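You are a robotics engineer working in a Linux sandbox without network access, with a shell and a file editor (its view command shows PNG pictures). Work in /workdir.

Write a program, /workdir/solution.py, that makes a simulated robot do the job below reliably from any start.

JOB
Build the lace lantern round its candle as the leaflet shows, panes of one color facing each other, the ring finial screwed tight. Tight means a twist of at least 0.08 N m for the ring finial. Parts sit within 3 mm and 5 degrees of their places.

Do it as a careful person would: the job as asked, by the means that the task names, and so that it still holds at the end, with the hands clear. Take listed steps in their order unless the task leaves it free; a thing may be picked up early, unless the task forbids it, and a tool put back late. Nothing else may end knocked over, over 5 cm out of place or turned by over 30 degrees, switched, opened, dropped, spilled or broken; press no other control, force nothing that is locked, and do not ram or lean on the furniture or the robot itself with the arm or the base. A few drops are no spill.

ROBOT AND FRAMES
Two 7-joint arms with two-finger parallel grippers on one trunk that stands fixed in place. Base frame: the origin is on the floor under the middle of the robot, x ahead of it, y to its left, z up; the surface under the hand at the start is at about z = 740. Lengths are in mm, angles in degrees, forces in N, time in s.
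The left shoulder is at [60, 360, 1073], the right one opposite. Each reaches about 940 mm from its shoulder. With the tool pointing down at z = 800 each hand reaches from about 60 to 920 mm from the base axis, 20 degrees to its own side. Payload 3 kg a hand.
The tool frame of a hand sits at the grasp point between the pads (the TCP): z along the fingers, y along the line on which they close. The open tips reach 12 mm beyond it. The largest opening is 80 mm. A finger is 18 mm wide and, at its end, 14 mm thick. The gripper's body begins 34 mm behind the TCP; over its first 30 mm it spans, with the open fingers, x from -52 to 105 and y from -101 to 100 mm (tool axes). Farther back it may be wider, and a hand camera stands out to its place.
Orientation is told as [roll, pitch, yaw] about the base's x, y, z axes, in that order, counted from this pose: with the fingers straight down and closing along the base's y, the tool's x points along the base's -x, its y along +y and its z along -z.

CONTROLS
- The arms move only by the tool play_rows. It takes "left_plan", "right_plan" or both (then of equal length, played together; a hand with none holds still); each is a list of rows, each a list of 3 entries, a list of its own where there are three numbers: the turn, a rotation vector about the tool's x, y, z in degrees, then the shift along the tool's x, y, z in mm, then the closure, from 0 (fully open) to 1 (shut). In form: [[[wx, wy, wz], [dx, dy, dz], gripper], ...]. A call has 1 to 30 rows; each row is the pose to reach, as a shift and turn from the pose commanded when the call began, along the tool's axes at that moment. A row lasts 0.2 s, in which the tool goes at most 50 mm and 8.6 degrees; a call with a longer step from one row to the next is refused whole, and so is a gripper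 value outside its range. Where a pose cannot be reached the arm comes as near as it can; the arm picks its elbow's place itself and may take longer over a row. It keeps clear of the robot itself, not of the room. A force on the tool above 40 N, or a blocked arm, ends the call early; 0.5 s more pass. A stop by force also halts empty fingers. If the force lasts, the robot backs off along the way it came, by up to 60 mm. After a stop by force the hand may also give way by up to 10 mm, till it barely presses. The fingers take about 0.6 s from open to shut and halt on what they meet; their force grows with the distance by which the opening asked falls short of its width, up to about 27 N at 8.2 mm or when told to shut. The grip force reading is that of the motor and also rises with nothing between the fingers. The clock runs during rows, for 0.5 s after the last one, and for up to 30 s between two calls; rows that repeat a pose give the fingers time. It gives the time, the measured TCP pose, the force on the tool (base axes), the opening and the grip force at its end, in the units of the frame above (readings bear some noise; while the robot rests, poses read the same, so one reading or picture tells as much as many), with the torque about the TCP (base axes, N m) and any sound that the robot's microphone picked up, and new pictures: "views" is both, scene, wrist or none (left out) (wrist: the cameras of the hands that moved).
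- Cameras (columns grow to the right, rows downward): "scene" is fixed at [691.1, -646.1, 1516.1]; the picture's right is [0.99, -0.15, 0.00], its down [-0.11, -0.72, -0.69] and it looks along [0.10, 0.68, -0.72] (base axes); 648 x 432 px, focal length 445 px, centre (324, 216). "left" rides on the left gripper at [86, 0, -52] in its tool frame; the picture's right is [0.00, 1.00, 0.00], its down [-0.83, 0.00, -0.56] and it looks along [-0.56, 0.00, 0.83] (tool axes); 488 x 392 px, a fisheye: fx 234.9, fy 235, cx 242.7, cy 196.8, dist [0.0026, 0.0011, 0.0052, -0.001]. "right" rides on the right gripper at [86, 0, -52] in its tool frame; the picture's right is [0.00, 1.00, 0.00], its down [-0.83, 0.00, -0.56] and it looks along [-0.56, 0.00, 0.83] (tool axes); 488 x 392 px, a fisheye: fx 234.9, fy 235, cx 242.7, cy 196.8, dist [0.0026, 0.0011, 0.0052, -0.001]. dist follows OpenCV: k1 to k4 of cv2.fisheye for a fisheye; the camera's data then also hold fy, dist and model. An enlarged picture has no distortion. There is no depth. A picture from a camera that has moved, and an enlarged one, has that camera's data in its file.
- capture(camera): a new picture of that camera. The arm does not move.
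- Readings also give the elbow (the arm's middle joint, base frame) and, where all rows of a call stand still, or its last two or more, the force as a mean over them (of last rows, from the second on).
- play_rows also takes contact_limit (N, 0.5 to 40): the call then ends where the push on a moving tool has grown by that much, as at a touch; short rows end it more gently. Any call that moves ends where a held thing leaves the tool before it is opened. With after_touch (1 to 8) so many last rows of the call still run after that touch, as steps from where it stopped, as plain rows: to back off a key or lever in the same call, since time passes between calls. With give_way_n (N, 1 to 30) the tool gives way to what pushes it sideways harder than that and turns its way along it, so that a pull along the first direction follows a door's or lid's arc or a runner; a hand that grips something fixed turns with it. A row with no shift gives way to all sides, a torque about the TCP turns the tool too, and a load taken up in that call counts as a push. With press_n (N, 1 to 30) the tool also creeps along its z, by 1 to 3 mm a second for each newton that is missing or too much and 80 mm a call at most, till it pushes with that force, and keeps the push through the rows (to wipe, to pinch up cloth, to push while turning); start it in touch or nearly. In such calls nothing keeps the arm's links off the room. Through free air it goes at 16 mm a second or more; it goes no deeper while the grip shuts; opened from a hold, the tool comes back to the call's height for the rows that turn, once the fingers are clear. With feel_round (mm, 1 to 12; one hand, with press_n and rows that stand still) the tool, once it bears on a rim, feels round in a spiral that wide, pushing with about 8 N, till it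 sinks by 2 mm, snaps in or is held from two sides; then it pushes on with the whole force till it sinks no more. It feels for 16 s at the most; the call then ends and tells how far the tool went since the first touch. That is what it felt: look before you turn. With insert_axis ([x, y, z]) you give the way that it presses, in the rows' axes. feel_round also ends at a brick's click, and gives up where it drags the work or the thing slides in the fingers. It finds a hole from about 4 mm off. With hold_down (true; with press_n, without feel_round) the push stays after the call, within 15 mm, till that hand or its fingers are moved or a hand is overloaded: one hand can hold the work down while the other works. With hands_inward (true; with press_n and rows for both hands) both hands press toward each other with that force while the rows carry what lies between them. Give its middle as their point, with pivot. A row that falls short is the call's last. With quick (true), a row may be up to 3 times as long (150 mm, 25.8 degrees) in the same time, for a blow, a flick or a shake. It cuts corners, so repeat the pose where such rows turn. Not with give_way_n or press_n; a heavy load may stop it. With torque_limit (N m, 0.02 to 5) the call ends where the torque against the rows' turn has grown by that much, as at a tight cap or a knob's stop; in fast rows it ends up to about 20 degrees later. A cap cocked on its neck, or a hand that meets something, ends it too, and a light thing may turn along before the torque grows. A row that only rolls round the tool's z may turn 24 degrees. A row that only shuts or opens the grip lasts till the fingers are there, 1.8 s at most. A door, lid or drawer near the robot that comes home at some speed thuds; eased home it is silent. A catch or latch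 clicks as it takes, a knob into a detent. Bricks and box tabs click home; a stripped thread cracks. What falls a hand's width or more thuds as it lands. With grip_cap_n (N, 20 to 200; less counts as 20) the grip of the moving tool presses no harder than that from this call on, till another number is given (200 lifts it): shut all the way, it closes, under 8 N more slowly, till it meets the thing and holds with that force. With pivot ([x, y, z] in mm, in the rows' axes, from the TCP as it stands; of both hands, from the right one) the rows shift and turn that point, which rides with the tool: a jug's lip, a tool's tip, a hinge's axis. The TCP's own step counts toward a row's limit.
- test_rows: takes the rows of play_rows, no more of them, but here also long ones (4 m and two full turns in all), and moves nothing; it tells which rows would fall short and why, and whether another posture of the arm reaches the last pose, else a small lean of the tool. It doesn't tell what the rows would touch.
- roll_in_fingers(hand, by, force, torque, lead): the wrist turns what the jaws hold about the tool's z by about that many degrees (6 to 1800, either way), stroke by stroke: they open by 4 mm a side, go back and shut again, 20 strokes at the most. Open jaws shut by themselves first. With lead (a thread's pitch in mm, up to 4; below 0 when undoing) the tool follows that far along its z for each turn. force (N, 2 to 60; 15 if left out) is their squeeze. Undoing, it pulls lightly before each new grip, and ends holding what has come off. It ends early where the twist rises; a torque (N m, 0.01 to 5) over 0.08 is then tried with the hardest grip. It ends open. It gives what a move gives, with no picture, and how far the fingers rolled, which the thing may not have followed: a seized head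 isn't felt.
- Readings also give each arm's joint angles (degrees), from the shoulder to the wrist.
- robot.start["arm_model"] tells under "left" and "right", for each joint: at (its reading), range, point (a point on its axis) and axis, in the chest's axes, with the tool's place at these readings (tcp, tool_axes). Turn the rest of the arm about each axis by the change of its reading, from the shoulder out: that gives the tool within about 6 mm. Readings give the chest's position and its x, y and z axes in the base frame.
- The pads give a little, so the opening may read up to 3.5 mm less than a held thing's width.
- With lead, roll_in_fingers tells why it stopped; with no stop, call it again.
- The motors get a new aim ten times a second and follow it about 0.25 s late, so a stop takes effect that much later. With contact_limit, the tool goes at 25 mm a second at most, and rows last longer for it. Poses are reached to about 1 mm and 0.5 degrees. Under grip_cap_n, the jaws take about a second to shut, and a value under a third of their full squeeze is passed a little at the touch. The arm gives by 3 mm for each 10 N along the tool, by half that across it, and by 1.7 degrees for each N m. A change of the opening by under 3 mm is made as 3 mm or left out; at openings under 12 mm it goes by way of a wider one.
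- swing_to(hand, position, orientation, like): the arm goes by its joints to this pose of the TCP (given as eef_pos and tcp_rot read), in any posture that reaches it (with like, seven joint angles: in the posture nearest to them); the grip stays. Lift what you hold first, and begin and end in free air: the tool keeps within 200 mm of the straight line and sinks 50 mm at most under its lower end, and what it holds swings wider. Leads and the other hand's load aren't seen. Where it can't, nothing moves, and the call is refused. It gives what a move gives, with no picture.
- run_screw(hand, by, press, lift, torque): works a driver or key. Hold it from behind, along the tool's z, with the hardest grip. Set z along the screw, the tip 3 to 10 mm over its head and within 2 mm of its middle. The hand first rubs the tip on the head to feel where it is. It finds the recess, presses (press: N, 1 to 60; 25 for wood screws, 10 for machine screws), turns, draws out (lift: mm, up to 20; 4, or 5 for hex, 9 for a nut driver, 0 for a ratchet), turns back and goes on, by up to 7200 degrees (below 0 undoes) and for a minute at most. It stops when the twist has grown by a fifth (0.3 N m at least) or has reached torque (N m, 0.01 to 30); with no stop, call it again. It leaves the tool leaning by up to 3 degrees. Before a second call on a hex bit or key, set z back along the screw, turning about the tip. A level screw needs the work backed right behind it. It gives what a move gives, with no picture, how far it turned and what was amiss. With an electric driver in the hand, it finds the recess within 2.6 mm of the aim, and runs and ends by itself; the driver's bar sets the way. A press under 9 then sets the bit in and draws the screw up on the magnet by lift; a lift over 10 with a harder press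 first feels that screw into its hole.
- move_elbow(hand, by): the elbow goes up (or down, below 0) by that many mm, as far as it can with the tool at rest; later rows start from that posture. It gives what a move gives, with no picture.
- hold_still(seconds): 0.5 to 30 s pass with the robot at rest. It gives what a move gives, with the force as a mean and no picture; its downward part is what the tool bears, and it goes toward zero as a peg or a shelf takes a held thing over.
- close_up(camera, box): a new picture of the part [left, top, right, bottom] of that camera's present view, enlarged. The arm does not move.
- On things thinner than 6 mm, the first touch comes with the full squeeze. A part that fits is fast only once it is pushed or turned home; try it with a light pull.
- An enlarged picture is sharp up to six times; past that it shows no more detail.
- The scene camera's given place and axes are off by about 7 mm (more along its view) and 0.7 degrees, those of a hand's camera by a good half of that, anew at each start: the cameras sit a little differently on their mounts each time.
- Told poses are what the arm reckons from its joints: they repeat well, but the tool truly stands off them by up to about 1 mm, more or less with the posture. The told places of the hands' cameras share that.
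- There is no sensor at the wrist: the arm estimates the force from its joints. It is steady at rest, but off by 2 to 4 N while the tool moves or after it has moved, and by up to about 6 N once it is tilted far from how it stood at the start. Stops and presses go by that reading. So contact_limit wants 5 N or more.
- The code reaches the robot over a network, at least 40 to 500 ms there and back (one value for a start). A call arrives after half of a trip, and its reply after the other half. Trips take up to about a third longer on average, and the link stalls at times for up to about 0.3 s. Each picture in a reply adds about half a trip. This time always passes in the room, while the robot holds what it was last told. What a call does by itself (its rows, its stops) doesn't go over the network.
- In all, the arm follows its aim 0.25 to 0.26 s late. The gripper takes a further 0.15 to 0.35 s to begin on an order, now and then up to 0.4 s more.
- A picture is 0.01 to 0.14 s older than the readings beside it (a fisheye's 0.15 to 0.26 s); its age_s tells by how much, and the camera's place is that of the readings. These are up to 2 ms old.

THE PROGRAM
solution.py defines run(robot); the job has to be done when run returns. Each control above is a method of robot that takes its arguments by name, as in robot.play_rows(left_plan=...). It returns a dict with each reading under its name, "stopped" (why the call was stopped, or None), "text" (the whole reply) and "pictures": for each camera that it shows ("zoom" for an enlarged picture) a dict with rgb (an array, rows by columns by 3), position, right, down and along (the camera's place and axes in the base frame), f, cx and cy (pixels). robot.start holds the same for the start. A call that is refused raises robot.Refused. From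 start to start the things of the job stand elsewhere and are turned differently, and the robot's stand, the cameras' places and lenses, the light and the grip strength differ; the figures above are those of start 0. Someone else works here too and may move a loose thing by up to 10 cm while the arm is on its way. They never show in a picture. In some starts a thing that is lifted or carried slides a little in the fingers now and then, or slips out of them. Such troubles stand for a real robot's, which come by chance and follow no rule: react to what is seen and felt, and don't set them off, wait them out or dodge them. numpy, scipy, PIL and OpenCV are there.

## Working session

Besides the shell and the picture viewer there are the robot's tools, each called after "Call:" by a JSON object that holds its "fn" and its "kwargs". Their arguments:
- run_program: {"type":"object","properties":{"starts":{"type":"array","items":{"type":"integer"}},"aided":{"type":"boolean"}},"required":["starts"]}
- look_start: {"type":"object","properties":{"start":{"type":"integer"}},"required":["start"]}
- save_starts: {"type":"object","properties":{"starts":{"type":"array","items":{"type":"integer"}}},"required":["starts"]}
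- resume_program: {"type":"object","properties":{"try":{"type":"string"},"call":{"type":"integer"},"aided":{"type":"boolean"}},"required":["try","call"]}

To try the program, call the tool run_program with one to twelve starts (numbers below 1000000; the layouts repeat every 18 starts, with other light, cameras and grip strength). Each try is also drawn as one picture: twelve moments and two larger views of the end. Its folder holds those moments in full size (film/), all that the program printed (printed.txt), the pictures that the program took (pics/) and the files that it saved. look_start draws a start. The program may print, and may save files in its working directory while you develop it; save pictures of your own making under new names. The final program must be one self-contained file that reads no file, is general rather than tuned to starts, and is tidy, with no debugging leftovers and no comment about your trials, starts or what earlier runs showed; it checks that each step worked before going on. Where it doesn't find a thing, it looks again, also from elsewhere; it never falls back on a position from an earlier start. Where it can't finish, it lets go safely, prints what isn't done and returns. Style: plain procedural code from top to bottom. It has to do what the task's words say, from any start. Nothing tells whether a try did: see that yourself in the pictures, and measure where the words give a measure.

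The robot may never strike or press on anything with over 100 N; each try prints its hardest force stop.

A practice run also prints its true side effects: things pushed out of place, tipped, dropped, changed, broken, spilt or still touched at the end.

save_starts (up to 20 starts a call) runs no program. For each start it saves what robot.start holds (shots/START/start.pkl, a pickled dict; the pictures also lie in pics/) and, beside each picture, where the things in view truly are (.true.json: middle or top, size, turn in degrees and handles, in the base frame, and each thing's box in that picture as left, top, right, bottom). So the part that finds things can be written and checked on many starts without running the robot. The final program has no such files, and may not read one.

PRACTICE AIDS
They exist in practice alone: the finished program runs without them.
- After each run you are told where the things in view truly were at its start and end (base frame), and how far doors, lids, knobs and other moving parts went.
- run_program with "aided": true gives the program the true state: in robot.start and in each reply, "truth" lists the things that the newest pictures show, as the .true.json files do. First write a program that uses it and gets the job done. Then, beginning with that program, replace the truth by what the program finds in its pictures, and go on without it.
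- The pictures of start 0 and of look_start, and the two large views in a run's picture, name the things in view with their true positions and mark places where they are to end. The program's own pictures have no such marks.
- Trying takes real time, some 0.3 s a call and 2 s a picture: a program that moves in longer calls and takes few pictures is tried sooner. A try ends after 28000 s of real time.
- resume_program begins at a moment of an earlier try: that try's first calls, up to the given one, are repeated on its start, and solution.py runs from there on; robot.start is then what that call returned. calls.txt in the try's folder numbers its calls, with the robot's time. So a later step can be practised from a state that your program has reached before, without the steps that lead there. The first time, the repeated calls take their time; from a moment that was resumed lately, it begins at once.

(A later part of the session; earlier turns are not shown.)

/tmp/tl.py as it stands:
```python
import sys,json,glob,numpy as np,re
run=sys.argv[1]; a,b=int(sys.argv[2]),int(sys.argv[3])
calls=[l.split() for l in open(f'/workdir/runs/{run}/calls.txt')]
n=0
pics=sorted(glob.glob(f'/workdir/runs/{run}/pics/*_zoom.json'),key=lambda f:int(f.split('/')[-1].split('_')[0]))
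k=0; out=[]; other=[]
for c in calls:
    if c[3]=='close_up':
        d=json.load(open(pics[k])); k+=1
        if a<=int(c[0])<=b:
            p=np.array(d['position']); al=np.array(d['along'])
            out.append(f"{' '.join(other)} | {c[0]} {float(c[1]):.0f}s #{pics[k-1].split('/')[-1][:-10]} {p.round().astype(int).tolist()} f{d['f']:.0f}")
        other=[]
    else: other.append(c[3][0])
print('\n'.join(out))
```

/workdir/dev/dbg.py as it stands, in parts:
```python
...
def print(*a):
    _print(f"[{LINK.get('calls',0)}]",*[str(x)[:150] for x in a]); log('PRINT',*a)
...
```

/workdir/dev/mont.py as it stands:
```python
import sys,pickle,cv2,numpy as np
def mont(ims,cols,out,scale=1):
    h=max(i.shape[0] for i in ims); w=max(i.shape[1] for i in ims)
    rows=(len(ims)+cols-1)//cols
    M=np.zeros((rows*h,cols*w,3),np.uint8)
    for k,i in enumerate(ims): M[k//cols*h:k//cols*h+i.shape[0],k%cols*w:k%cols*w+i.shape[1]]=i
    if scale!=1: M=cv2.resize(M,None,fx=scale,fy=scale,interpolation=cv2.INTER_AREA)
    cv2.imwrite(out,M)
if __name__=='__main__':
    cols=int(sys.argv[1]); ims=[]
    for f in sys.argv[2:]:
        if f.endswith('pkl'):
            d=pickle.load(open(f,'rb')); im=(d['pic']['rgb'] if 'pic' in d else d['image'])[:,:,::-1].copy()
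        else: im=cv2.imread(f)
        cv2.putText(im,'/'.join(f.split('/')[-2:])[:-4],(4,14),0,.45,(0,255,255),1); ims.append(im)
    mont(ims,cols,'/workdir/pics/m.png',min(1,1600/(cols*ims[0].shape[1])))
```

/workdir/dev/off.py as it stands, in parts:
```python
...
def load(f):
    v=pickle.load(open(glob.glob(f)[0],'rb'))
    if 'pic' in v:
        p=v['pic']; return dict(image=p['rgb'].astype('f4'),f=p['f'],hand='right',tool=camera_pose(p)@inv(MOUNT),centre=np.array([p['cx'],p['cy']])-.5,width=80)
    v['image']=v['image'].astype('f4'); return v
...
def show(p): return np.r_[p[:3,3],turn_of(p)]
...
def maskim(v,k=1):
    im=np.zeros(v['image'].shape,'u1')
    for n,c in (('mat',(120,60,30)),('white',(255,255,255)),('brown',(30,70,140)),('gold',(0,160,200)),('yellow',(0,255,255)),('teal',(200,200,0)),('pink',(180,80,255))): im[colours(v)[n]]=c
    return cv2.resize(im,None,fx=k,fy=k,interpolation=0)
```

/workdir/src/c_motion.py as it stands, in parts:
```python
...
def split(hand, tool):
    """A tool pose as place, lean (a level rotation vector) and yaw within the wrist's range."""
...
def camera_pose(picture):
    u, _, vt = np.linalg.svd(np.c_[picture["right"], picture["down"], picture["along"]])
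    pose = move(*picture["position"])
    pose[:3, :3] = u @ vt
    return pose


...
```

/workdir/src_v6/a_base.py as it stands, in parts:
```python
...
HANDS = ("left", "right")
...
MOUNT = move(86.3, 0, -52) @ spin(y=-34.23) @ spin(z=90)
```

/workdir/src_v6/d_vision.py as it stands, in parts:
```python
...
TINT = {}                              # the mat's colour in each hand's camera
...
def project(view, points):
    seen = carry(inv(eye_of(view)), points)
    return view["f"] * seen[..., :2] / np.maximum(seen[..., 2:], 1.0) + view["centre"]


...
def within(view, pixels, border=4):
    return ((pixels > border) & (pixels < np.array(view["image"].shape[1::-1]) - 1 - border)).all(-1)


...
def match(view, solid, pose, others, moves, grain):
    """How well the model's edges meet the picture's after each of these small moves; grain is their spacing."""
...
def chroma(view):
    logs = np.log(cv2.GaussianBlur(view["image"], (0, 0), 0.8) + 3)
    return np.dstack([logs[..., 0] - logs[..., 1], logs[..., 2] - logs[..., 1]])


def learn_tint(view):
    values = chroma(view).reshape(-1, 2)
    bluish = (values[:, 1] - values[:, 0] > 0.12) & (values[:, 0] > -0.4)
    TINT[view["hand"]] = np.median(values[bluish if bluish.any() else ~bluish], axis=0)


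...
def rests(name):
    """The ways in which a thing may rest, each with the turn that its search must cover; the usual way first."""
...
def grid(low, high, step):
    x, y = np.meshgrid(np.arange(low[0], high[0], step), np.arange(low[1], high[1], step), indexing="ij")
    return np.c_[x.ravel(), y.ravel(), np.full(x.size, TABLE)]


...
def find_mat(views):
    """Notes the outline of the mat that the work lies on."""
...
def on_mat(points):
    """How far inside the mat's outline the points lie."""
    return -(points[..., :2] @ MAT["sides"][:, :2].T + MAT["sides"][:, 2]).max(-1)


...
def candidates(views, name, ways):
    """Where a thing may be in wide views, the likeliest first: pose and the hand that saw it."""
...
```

```bash
cd /workdir; cat > dev/clean.py <<'EOF'
import json
def cpic(run,n,hand=None,w=80):
    d=json.load(open(f'/workdir/runs/{run}/pics/{n:03d}_zoom.json')); im=cv2.imread(f'/workdir/runs/{run}/pics/{n:03d}_zoom.png')[:,:,::-1]
    return dict(image=im.astype('f4'),f=d['f'],hand=hand,tool=camera_pose(d)@inv(MOUNT),centre=np.array([d['cx'],d['cy']])-.5,width=w)
def numbers(run):
    return sorted(int(f.split('/')[-1].split('_')[0]) for f in glob.glob(f'/workdir/runs/{run}/pics/*_zoom.json'))
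EOF
cat > /tmp/a.py <<'EOF'
exec(open('/workdir/dev/off.py').read()); exec(open('/workdir/dev/clean.py').read())
R='047_start120'
V=[cpic(R,n,h) for n,h in ((8,'left'),(9,'right'),(25,'left'),(26,'right'),(37,'left'),(38,'right'))]
for v in V[:2]: learn_tint(v)
print(TINT); find_mat(V[:2])
ims=[]
for v in V:
    ims+=[v['image'][:,:,::-1].astype('u1'),maskim(v)]
cv2.imwrite('/workdir/pics/m.png',np.vstack([np.hstack([cv2.resize(i,(400,400)) for i in ims[k:k+4]]) for k in (0,4,8)]))
for k in (0,2,4):
    print([(show(p).round(),h) for p,h in candidates(V[k:k+2],'postrack',rests('postrack'))])
EOF
dev/py /tmp/a.py
```

```text
{'left': array([0.03, 0.17], dtype=float32), 'right': array([-0.09,  0.21], dtype=float32)}
[(array([1049.,   -6.,  740.,   -0.,   -0.,   11.]), 'right'), (array([1088.,    7.,  740.,   -0.,    0.,   12.]), 'right'), (array([1083.,   19.,  740.,   -0.,    0.,   20.]), 'right'), (array([975., 143., 740.,   0.,  -0.,  99.]), 'left'), (array([963., 196., 740.,   0.,   0., 104.]), 'left'), (array([1066.,   77.,  740.,   -0.,   -0.,  177.]), 'left'), (array([1093.,   22.,  740.,    0.,    0.,   19.]), 'right'), (array([1071.,   -1.,  740.,    0.,   -0.,   77.]), 'left')]
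[(array([1006.,   64.,  740.,    0.,   -0.,   95.]), 'right'), (array([993.,  89., 740.,  -0.,  -0., 156.]), 'left'), (array([983.,  61., 740.,  -0.,   0., 114.]), 'right'), (array([973., -26., 740.,  -0.,  -0.,   4.]), 'right'), (array([1031.,  137.,  740.,    0.,    0.,  171.]), 'left'), (array([1057.,   69.,  740.,    0.,   -0.,   95.]), 'right'), (array([968., 198., 740.,  -0.,   0.,  90.]), 'left'), (array([952., 198., 740.,   0.,  -0.,  90.]), 'left')]
[(array([ 898., -131.,  740.,   -0.,    0.,   39.]), 'right'), (array([ 934., -110.,  740.,    0.,    0.,   47.]), 'right'), (array([1058.,  -14.,  740.,   -0.,   -0.,  171.]), 'left'), (array([ 899., -116.,  740.,    0.,   -0.,   36.]), 'right'), (array([1097., -214.,  740.,   -0.,    0.,  101.]), 'right'), (array([1066.,   82.,  740.,   -0.,    0.,    9.]), 'left'), (array([991.,  79., 740.,  -0.,   0., 101.]), 'left'), (array([1054.,   70.,  740.,   -0.,    0.,   84.]), 'left')]
```

View /workdir/pics/m.png

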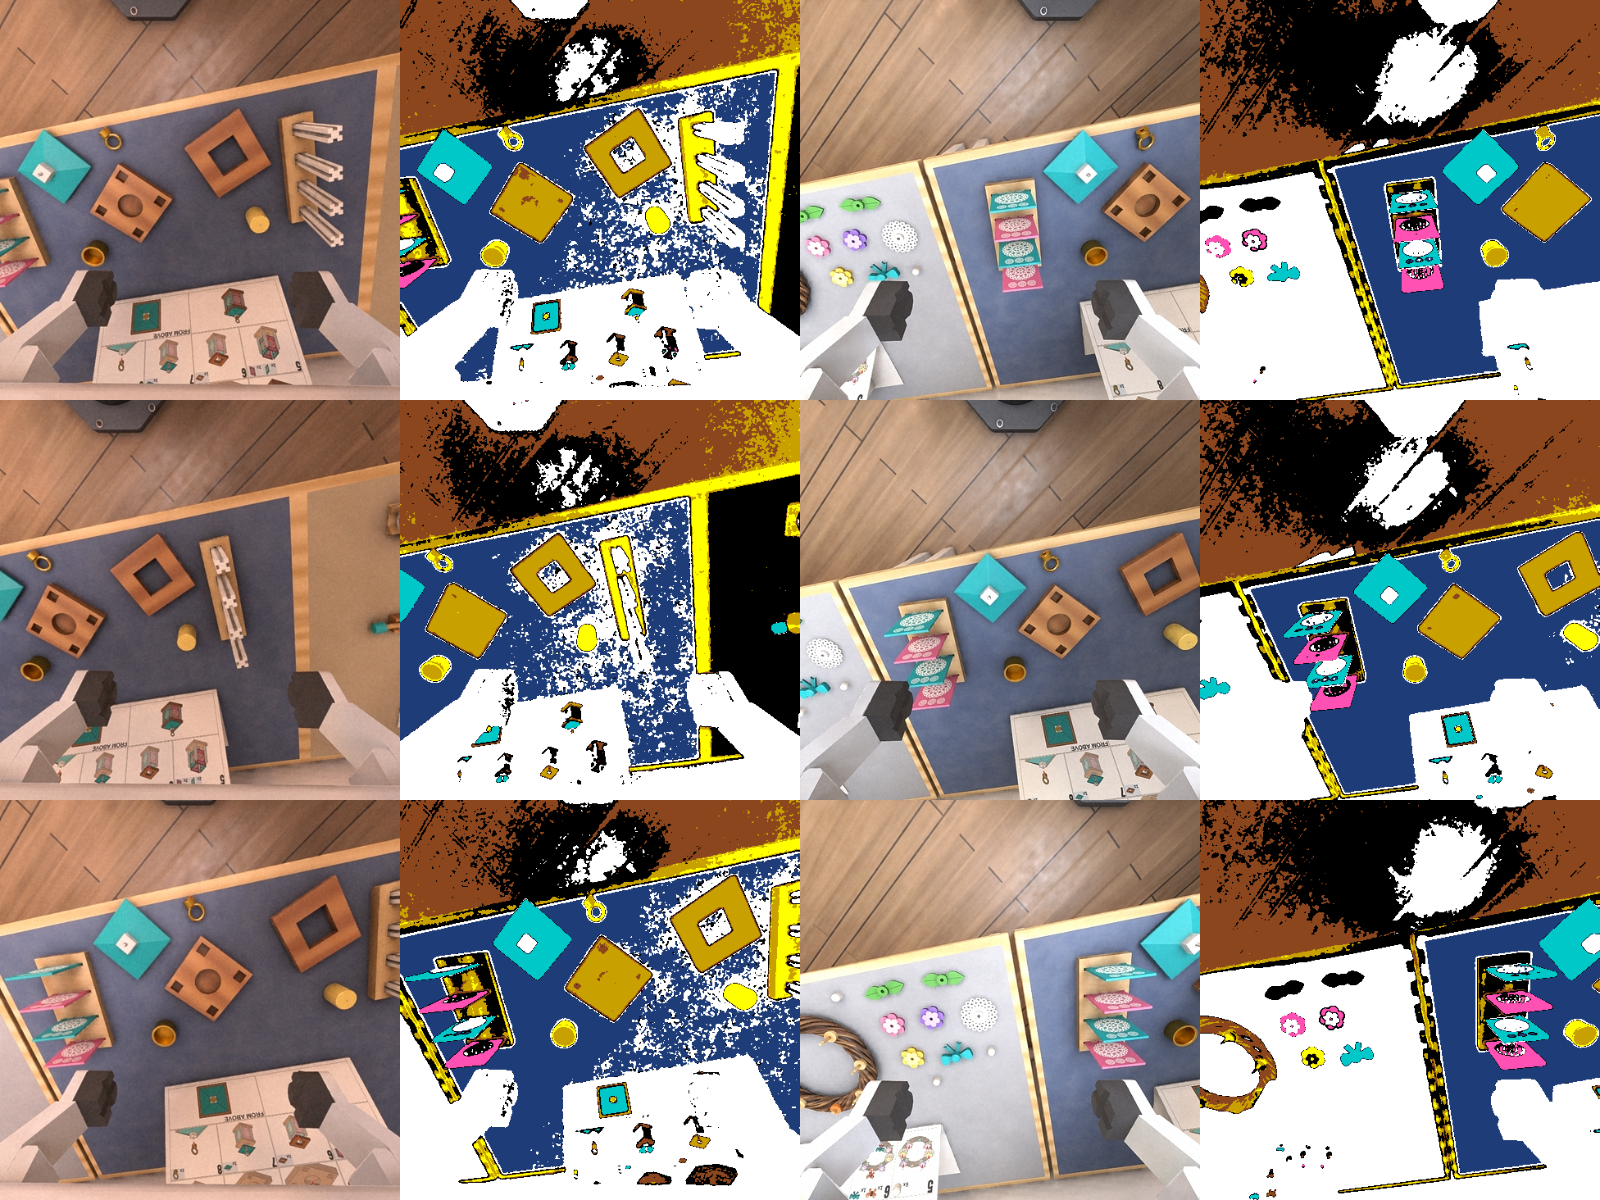

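```bash
cd /workdir; nproc; free -g | head -2; df -h /workdir | tail -1; cat > /tmp/b.py <<'EOF'
exec(open('/workdir/dev/off.py').read()); exec(open('/workdir/dev/clean.py').read())
import os,re
found={}
for d in sorted(os.listdir('/workdir/runs')):
    m=re.match(r'(\d+)_start(\d+)$',d)
    if not m: continue
    s=int(m.group(2)); got={}
    for n in numbers(d)[:12]:
        j=json.load(open(f'/workdir/runs/{d}/pics/{n:03d}_zoom.json'))
        p=j['position']
        if j['f']<330 and abs(p[2]-1189)<5 and abs(p[0]-566)<6:
            if abs(p[1]-190)<6: got.setdefault('left',n)
            if abs(p[1]+230)<6: got.setdefault('right',n)
    if len(got)==2: found[s]=(d,got)
print(len(found),sorted(found))
pickle.dump(found,open('/workdir/dev/wides.pkl','wb'))
EOF
dev/py /tmp/b.py; ls dev; ls shots | wc -l; ls shots | sort -n | tr '\n' ' '
```

```text
2
               total        used        free      shared  buff/cache   available
Mem:               3           0           3           0           0           3
/dev/vda        252G   12G   70G  14% /
72 [0, 1, 2, 5, 11, 13, 14, 17, 30, 31, 32, 33, 34, 35, 37, 39, 40, 42, 43, 44, 45, 46, 47, 48, 51, 53, 54, 55, 56, 57, 58, 59, 60, 61, 62, 63, 72, 73, 74, 75, 76, 77, 78, 79, 80, 85, 88, 89, 100, 101, 102, 103, 104, 105, 106, 107, 108, 109, 110, 111, 112, 113, 114, 115, 116, 117, 118, 119, 120, 121, 122, 123]
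base0.py
clean.py
clean_044.py
col.py
dbg.py
drops.py
ed.py
eye0.pkl
eyes.pkl
h1.py
last.py
lay.py
lay2.py
layouts.pkl
m1.py
m2.py
m3.py
m4.py
meas.py
mock.py
mont.py
odd.py
off.py
opt.py
py
resume.txt
shape.py
synth.py
t1.py
t2.py
t3.py
t4.py
t5.py
t6.py
t7.py
t8.py
why.py
wides.pkl
x1.py
x2.py
x3.py
x4.py
xlib.py
18
0 1 2 3 4 5 6 7 8 9 10 11 12 13 14 15 16 17 
```

```bash
cd /workdir; cat > /tmp/c.py <<'EOF'
exec(open('/workdir/dev/off.py').read()); exec(open('/workdir/dev/clean.py').read())
found=pickle.load(open('/workdir/dev/wides.pkl','rb'))
cells=grid((400,-800),(1200,800),4)
for s in sorted(found,key=lambda s:(s%18,s)):
    d,g=found[s]; V=[cpic(d,g[h],h) for h in HANDS]
    for v in V: learn_tint(v)
    find_mat(V); c=cells[on_mat(cells)>0]
    out=f"{s%18:2d} {s:3d} y {c[:,1].min():5.0f} {c[:,1].max():4.0f} x {c[:,0].min():4.0f} {c[:,0].max():4.0f} area {len(c)*16/1e4:5.1f}"
    for v in V:
        red,blue=np.moveaxis(chroma(v)-TINT[v['hand']],2,0); L=v['image'].sum(2)
        inner=c[(on_mat(c)>15)&(c[:,0]<800)]; px=project(v,inner); ok=within(v,px,2); px=px[ok].astype(int)
        r,b,l=[a[px[:,1],px[:,0]] for a in (red,blue,L)]
        m=(abs(r)<.2)&(b>-.25)&(l<1.45*np.median(l))&(l>.6*np.median(l))
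        out+=f" | {TINT[v['hand']]} L {np.median(l):3.0f} d {np.percentile((b-r)[m],(3,10,50,97))}"
    print(out)
EOF
dev/py /tmp/c.py
```

```text
 0   0 y  -496  456 x  512 1192 area  52.1 | [-0.05  0.18] L 276 d [-0.1  -0.05 -0.    0.07] | [-0.03  0.23] L 310 d [-0.08 -0.03  0.01  0.05]
 0  54 y  -500  464 x  508 1192 area  53.4 | [-0.05  0.18] L 251 d [-0.09 -0.05 -0.    0.09] | [-0.08  0.21] L 308 d [-0.09 -0.04  0.01  0.06]
 0  72 y  -492  456 x  512 1192 area  52.5 | [-0.02  0.15] L 240 d [-0.09 -0.06 -0.01  0.07] | [-0.09  0.2 ] L 354 d [-0.08 -0.03  0.01  0.05]
 0 108 y  -496  460 x  512 1192 area  52.8 | [-0.06  0.19] L 278 d [-0.1  -0.05  0.    0.09] | [-0.08  0.19] L 239 d [-0.09 -0.04  0.01  0.07]
 1   1 y  -564  384 x  516 1192 area  52.5 | [-0.06  0.18] L 233 d [-0.12 -0.05  0.    0.06] | [-0.06  0.17] L 301 d [-0.07 -0.04  0.01  0.06]
 1  37 y  -560  388 x  512 1192 area  52.0 | [-0.07  0.18] L 233 d [-0.1  -0.04  0.    0.05] | [-0.05  0.18] L 319 d [-0.1  -0.04  0.    0.07]
 1  55 y  -568  384 x  508 1192 area  52.6 | [-0.    0.15] L 265 d [-0.1  -0.06 -0.01  0.05] | [-0.04  0.17] L 286 d [-0.08 -0.04  0.    0.06]
 1  73 y  -556  384 x  508 1192 area  52.4 | [-0.06  0.16] L 253 d [-0.1  -0.04  0.    0.06] | [-0.08  0.25] L 329 d [-0.07 -0.04  0.01  0.07]
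 1 109 y  -560  388 x  516 1192 area  52.3 | [-0.04  0.19] L 218 d [-0.11 -0.04  0.    0.06] | [-0.03  0.15] L 276 d [-0.09 -0.04  0.    0.06]
 2   2 y  -564  388 x  508 1192 area  53.0 | [-0.05  0.18] L 301 d [-0.1  -0.04  0.    0.06] | [-0.01  0.15] L 294 d [-0.1  -0.04 -0.    0.06]
 2  56 y  -556  380 x  504 1192 area  52.2 | [-0.1   0.23] L 240 d [-0.09 -0.04  0.    0.06] | [-0.11  0.22] L 293 d [-0.09 -0.04  0.    0.07]
 2  74 y  -568  388 x  516 1192 area  52.6 | [-0.07  0.16] L 243 d [-0.08 -0.04  0.    0.05] | [-0.06  0.2 ] L 287 d [-0.08 -0.04  0.    0.06]
 2 110 y  -564  384 x  512 1192 area  52.5 | [-0.06  0.18] L 252 d [-0.08 -0.04  0.    0.06] | [-0.09  0.2 ] L 293 d [-0.08 -0.04  0.    0.07]
 3  39 y  -560  384 x  508 1192 area  52.4 | [-0.12  0.22] L 284 d [-0.21 -0.04 -0.    0.06] | [-0.07  0.2 ] L 350 d [-0.09 -0.04  0.01  0.07]
 3  57 y  -564  380 x  512 1192 area  52.2 | [-0.06  0.18] L 284 d [-0.17 -0.04 -0.    0.05] | [-0.04  0.18] L 315 d [-0.11 -0.04  0.01  0.07]
 3  75 y  -552  392 x  508 1192 area  51.8 | [-0.06  0.19] L 213 d [-0.1  -0.04  0.    0.06] | [-0.07  0.19] L 261 d [-0.1  -0.04  0.01  0.07]
 3 111 y  -560  384 x  512 1192 area  52.6 | [-0.1   0.21] L 269 d [-0.18 -0.04 -0.    0.06] | [-0.12  0.23] L 303 d [-0.11 -0.04  0.01  0.06]
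 4  40 y  -560  384 x  508 1192 area  52.1 | [-0.1   0.21] L 257 d [-0.09 -0.04  0.    0.06] | [-0.05  0.2 ] L 281 d [-0.08 -0.04  0.01  0.07]
 4  58 y  -552  380 x  508 1192 area  51.9 | [-0.08  0.19] L 232 d [-0.1  -0.04 -0.    0.05] | [-0.09  0.21] L 344 d [-0.1  -0.04  0.    0.06]
 4  76 y  -564  392 x  512 1192 area  52.7 | [-0.07  0.19] L 242 d [-0.11 -0.05  0.    0.06] | [-0.07  0.2 ] L 270 d [-0.1  -0.04  0.01  0.07]
 4 112 y  -560  384 x  512 1192 area  52.1 | [-0.07  0.19] L 269 d [-0.12 -0.05  0.    0.06] | [-0.13  0.23] L 311 d [-0.09 -0.04  0.01  0.07]
 5   5 y  -428  492 x  512 1192 area  52.6 | [-0.04  0.19] L 293 d [-0.14 -0.06 -0.01  0.09] | [-0.1   0.23] L 338 d [-0.08 -0.03  0.01  0.06]
 5  59 y  -416  524 x  516 1192 area  51.8 | [-0.01  0.16] L 286 d [-0.15 -0.1  -0.04  0.07] | [-0.08  0.19] L 402 d [-0.08 -0.04  0.01  0.05]
 5  77 y  -424  504 x  512 1192 area  51.1 | [-0.04  0.16] L 304 d [-0.18 -0.08 -0.01  0.09] | [-0.05  0.18] L 419 d [-0.06 -0.02  0.01  0.06]
 5 113 y  -416  492 x  512 1192 area  51.9 | [-0.06  0.2 ] L 326 d [-0.16 -0.06 -0.    0.1 ] | [-0.07  0.21] L 397 d [-0.08 -0.03  0.01  0.05]
 6  42 y  -492  452 x  512 1192 area  51.8 | [-0.09  0.21] L 295 d [-0.12 -0.06  0.    0.08] | [-0.14  0.23] L 327 d [-0.06 -0.02  0.02  0.06]
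 6  60 y  -496  448 x  508 1192 area  51.9 | [-0.08  0.19] L 257 d [-0.08 -0.05  0.    0.07] | [-0.09  0.21] L 279 d [-0.07 -0.03  0.01  0.05]
 6  78 y  -492  440 x  508 1192 area  52.0 | [-0.07  0.18] L 199 d [-0.09 -0.06  0.    0.08] | [-0.14  0.24] L 236 d [-0.07 -0.03  0.01  0.06]
 6 114 y  -492  456 x  508 1192 area  52.5 | [-0.02  0.17] L 321 d [-0.1  -0.06  0.    0.07] | [-0.04  0.19] L 319 d [-0.07 -0.02  0.01  0.05]
 7  43 y  -484  452 x  512 1192 area  51.8 | [-0.04  0.18] L 263 d [-0.14 -0.06 -0.    0.09] | [-0.14  0.26] L 303 d [-0.1  -0.02  0.03  0.08]
 7  61 y  -488  448 x  516 1192 area  52.0 | [-0.04  0.13] L 200 d [-0.14 -0.07 -0.01  0.07] | [-0.08  0.2 ] L 302 d [-0.09 -0.03  0.01  0.06]
 7  79 y  -500  452 x  520 1192 area  52.5 | [-0.06  0.19] L 239 d [-0.12 -0.05 -0.    0.08] | [-0.12  0.23] L 304 d [-0.12 -0.04  0.01  0.05]
 7 115 y  -496  456 x  508 1192 area  52.6 | [-0.07  0.19] L 211 d [-0.11 -0.06 -0.    0.09] | [-0.08  0.21] L 269 d [-0.1  -0.04  0.01  0.06]
 8  44 y  -464  456 x  476 1192 area  54.1 | [-0.03  0.17] L 238 d [-0.12 -0.06 -0.    0.08] | [-0.12  0.24] L 318 d [-0.14 -0.04  0.01  0.05]
 8  62 y  -456  460 x  476 1192 area  53.8 | [-0.05  0.17] L 268 d [-0.15 -0.07 -0.    0.08] | [-0.08  0.19] L 269 d [-0.1  -0.03  0.01  0.05]
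 8  80 y  -456  460 x  480 1192 area  53.4 | [-0.03  0.16] L 263 d [-0.15 -0.08 -0.01  0.08] | [-0.06  0.19] L 291 d [-0.14 -0.04  0.    0.04]
 8 116 y  -448  484 x  472 1192 area  52.8 | [-0.05  0.16] L 339 d [-0.15 -0.06 -0.    0.07] | [-0.08  0.19] L 300 d [-0.15 -0.04  0.01  0.04]
 9  45 y  -576  388 x  508 1192 area  53.5 | [-0.02  0.17] L 258 d [-0.14 -0.06 -0.    0.06] | [-0.1   0.19] L 305 d [-0.12 -0.03  0.01  0.06]
 9  63 y  -568  380 x  516 1192 area  52.7 | [-0.07  0.18] L 303 d [-0.12 -0.05  0.    0.06] | [-0.09  0.19] L 327 d [-0.09 -0.03  0.01  0.06]
 9 117 y  -560  384 x  508 1192 area  52.6 | [-0.02  0.16] L 276 d [-0.17 -0.05 -0.    0.06] | [-0.07  0.18] L 353 d [-0.07 -0.03  0.01  0.06]
10  46 y  -492  452 x  516 1192 area  51.7 | [-0.05  0.17] L 278 d [-0.12 -0.06  0.01  0.08] | [-0.05  0.19] L 346 d [-0.07 -0.02  0.01  0.05]
10 100 y  -500  460 x  512 1192 area  53.2 | [-0.06  0.19] L 282 d [-0.11 -0.06  0.01  0.07] | [-0.14  0.24] L 326 d [-0.05 -0.01  0.02  0.05]
10 118 y  -488  440 x  512 1192 area  51.8 | [-0.07  0.18] L 278 d [-0.11 -0.06  0.    0.08] | [-0.07  0.19] L 312 d [-0.07 -0.03  0.01  0.05]
11  11 y  -572  380 x  520 1192 area  52.7 | [-0.07  0.19] L 251 d [-0.14 -0.04 -0.    0.06] | [-0.04  0.19] L 347 d [-0.09 -0.04  0.01  0.07]
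11  47 y  -564  384 x  508 1192 area  52.5 | [-0.06  0.19] L 274 d [-0.13 -0.04 -0.    0.06] | [-0.04  0.18] L 324 d [-0.09 -0.04  0.01  0.07]
11 101 y  -560  388 x  504 1192 area  52.8 | [-0.08  0.18] L 238 d [-0.08 -0.04  0.    0.06] | [-0.12  0.23] L 287 d [-0.08 -0.03  0.01  0.07]
11 119 y  -564  384 x  504 1192 area  52.6 | [-0.06  0.17] L 268 d [-0.13 -0.04 -0.    0.05] | [-0.11  0.23] L 271 d [-0.07 -0.03  0.01  0.07]
12  30 y  -348  572 x  516 1192 area  47.6 | [-0.06  0.19] L 344 d [-0.2  -0.07 -0.    0.12] | [-0.06  0.19] L 417 d [-0.14 -0.04  0.01  0.08]
12  48 y  -352  572 x  512 1192 area  48.4 | [-0.05  0.16] L 300 d [-0.14 -0.08 -0.01  0.12] | [-0.11  0.23] L 351 d [-0.16 -0.05  0.01  0.08]
12 102 y  -352  572 x  520 1192 area  48.1 | [-0.03  0.16] L 337 d [-0.2  -0.08 -0.01  0.1 ] | [-0.06  0.2 ] L 380 d [-0.14 -0.04  0.01  0.07]
12 120 y  -348  312 x  556 1192 area  31.1 | [0.03 0.17] L 322 d [-0.18 -0.14 -0.08  0.03] | [-0.09  0.21] L 397 d [-0.16 -0.05  0.01  0.07]
13  13 y  -388  524 x  476 1192 area  53.7 | [-0.1   0.19] L 264 d [-0.13 -0.06 -0.    0.12] | [-0.1  0.2] L 324 d [-0.08 -0.04  0.02  0.06]
13  31 y  -384  540 x  476 1192 area  53.4 | [0.01 0.18] L 335 d [-0.13 -0.08 -0.03  0.08] | [-0.1   0.23] L 384 d [-0.07 -0.03  0.01  0.06]
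13  85 y  -380  572 x  472 1192 area  55.0 | [-0.11  0.21] L 336 d [-0.22 -0.07 -0.01  0.09] | [-0.16  0.24] L 403 d [-0.36 -0.03  0.03  0.08]
13 103 y  -384  536 x  476 1192 area  52.8 | [-0.1  0.2] L 277 d [-0.12 -0.06 -0.    0.11] | [-0.08  0.21] L 317 d [-0.08 -0.04  0.01  0.06]
13 121 y  -392  536 x  476 1192 area  53.2 | [-0.09  0.2 ] L 289 d [-0.15 -0.06 -0.    0.12] | [-0.11  0.22] L 333 d [-0.08 -0.04  0.01  0.06]
14  14 y  -624  316 x  516 1192 area  52.4 | [-0.05  0.18] L 265 d [-0.21 -0.05 -0.01  0.03] | [-0.08  0.19] L 347 d [-0.21 -0.05  0.    0.07]
14  32 y  -632  316 x  512 1192 area  52.6 | [-0.04  0.18] L 262 d [-0.19 -0.05 -0.01  0.04] | [-0.14  0.25] L 353 d [-0.31 -0.05  0.01  0.08]
14 104 y  -620  324 x  508 1192 area  52.7 | [-0.05  0.2 ] L 282 d [-0.22 -0.05 -0.    0.03] | [-0.05  0.19] L 295 d [-0.16 -0.05  0.    0.08]
14 122 y  -628  312 x  512 1192 area  52.2 | [-0.05  0.17] L 274 d [-0.21 -0.05 -0.    0.04] | [-0.09  0.2 ] L 327 d [-0.34 -0.07  0.    0.08]
15  33 y  -448  448 x  480 1192 area  52.1 | [-0.06  0.21] L 295 d [-0.1  -0.05  0.    0.08] | [-0.1   0.22] L 321 d [-0.07 -0.03  0.01  0.04]
15  51 y  -456  452 x  484 1192 area  52.8 | [-0.06  0.18] L 265 d [-0.11 -0.06  0.    0.08] | [-0.1   0.22] L 364 d [-0.07 -0.03  0.01  0.04]
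15 105 y  -460  476 x  476 1192 area  53.4 | [-0.02  0.15] L 280 d [-0.11 -0.06 -0.01  0.08] | [-0.16  0.23] L 330 d [-0.06 -0.02  0.02  0.05]
15 123 y  -456  452 x  480 1192 area  52.9 | [-0.06  0.16] L 260 d [-0.11 -0.06 -0.    0.1 ] | [-0.06  0.18] L 264 d [-0.11 -0.05  0.01  0.05]
16  34 y  -452  456 x  480 1192 area  53.3 | [-0.05  0.18] L 352 d [-0.09 -0.05  0.    0.08] | [-0.07  0.18] L 391 d [-0.16 -0.04  0.    0.04]
16  88 y  -456  444 x  488 1192 area  51.7 | [-0.03  0.19] L 280 d [-0.09 -0.05  0.    0.09] | [-0.1   0.24] L 329 d [-0.16 -0.04  0.01  0.05]
16 106 y  -456  456 x  476 1192 area  53.5 | [-0.04  0.18] L 294 d [-0.09 -0.05  0.    0.09] | [-0.09  0.21] L 300 d [-0.11 -0.03  0.01  0.05]
17  17 y  -424  496 x  520 1192 area  51.5 | [-0.07  0.2 ] L 282 d [-0.14 -0.06 -0.    0.1 ] | [-0.06  0.21] L 396 d [-0.12 -0.03  0.01  0.06]
17  35 y  -424  484 x  508 1192 area  51.5 | [-0.06  0.19] L 345 d [-0.17 -0.06 -0.    0.09] | [-0.07  0.19] L 406 d [-0.12 -0.03  0.01  0.06]
17  53 y  -416  516 x  508 1192 area  51.8 | [-0.06  0.17] L 325 d [-0.14 -0.05 -0.01  0.11] | [-0.06  0.19] L 351 d [-0.12 -0.05  0.01  0.07]
17  89 y  -420  524 x  516 1192 area  51.7 | [-0.06  0.17] L 298 d [-0.29 -0.07 -0.01  0.08] | [-0.1   0.22] L 374 d [-0.35 -0.13  0.    0.06]
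17 107 y  -424  480 x  508 1192 area  51.4 | [-0.12  0.22] L 262 d [-0.11 -0.05  0.    0.11] | [-0.1   0.21] L 352 d [-0.1  -0.04  0.01  0.06]
```

```bash
cd /workdir; python3 /tmp/tl.py 047_start116 190 300 | awk '$1!="|"' | head -40; grep -n "" runs/047_start116/calls.txt | awk '$2>345 && $2<400' | cut -d: -f2 | tr '\n' ';'
```

```text
p p p p p p | 194 348s #225 [702, 77, 958] f298
p p | 197 357s #229 [572, -338, 954] f589
p | 199 359s #231 [564, -339, 926] f621
p p p p p p p p | 208 376s #241 [566, 190, 1188] f291
p p | 223 387s #256 [527, 330, 1190] f291
p p | 231 395s #265 [616, 40, 1188] f291
p p | 239 409s #273 [735, 165, 1043] f424
p | 241 412s #275 [661, -22, 1042] f588
p | 243 414s #277 [707, 77, 1042] f509
p p p | 247 429s #282 [735, -307, 957] f596
p p p p | 252 442s #288 [565, 190, 1188] f291
p p | 267 454s #303 [527, 330, 1189] f291
p p | 275 463s #311 [615, 40, 1189] f291
p p | 283 480s #320 [706, -72, 1043] f456
p | 285 483s #322 [742, -203, 1041] f244
p | 287 485s #324 [729, -136, 1043] f410
p | 289 489s #326 [637, 50, 1043] f353
p | 291 492s #328 [508, -168, 1042] f501
p | 293 495s #330 [598, -59, 1043] f424
p | 295 502s #333 [564, -340, 948] f579
p p p p | 300 512s #338 [566, 188, 1187] f291
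192 345.8 s play_rows;193 347.5 s play_rows;194 347.7 s close_up;195 353.2 s play_rows;196 356.8 s play_rows;197 357.1 s close_up;198 359.1 s play_rows;199 359.4 s close_up;200 360.6 s play_rows;201 362.8 s play_rows;202 364.7 s play_rows;203 366.5 s play_rows;204 368.2 s play_rows;205 370.4 s play_rows;206 372.7 s play_rows;207 375.3 s play_rows;208 375.5 s close_up;209 375.9 s close_up;210 376.4 s close_up;211 377.2 s close_up;212 377.7 s close_up;213 378.3 s close_up;214 378.8 s close_up;215 379.3 s close_up;216 379.8 s close_up;217 380.3 s close_up;218 380.8 s close_up;219 381.2 s close_up;220 381.7 s close_up;221 384.2 s play_rows;222 386.4 s play_rows;223 386.6 s close_up;224 387.0 s close_up;225 387.4 s close_up;226 387.9 s close_up;227 388.5 s close_up;228 389.0 s close_up;229 392.2 s play_rows;230 395.0 s play_rows;231 395.3 s close_up;232 395.7 s close_up;233 396.1 s close_up;234 396.6 s close_up;235 397.1 s close_up;236 397.6 s close_up;
```

```bash
cd /workdir; P=runs/047_start116/pics; python3 dev/mont.py 3 $P/009_zoom.png $P/229_zoom.png $P/231_zoom.png $P/241_zoom.png $P/242_zoom.png $P/257_zoom.png; grep -h "slip\|left the tool" runs/04[47]*/printed.txt | cut -c1-110
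```

```text
Setback with the post 2: the left hand was stopped on its way: stopped in row 5 (left hand): the held thing le
Setback with the plinth: the left hand was stopped on its way: stopped in row 4 (left hand): the held thing le
Setback with the candle: the left hand was stopped on its way: stopped in row 4 (left hand): the held thing le
Setback with the post 3: the left hand was stopped on its way: stopped in row 5 (left hand): the held thing le
Setback with the post 1: the left hand was stopped on its way: stopped in row 5 (left hand): the held thing le
Setback with the roof: the right hand was stopped on its way: stopped in row 3 (right hand): the held thing le
Setback with the plinth: the right hand was stopped on its way: stopped in row 15 (right hand): the held thing
Setback with the teal 0: the right hand was stopped on its way: stopped in row 5 (right hand): the held thing 
Setback with the pink 0: the right hand was stopped on its way: stopped in row 5 (right hand): the held thing 
Setback with the plinth: the right hand was stopped on its way: stopped in row 5 (right hand): the held thing 
Setback with the pink 0: the right hand was stopped on its way: stopped in row 5 (right hand): the held thing 
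Setback with the candle: the left hand was stopped on its way: stopped in row 5 (left hand): the held thing le
```

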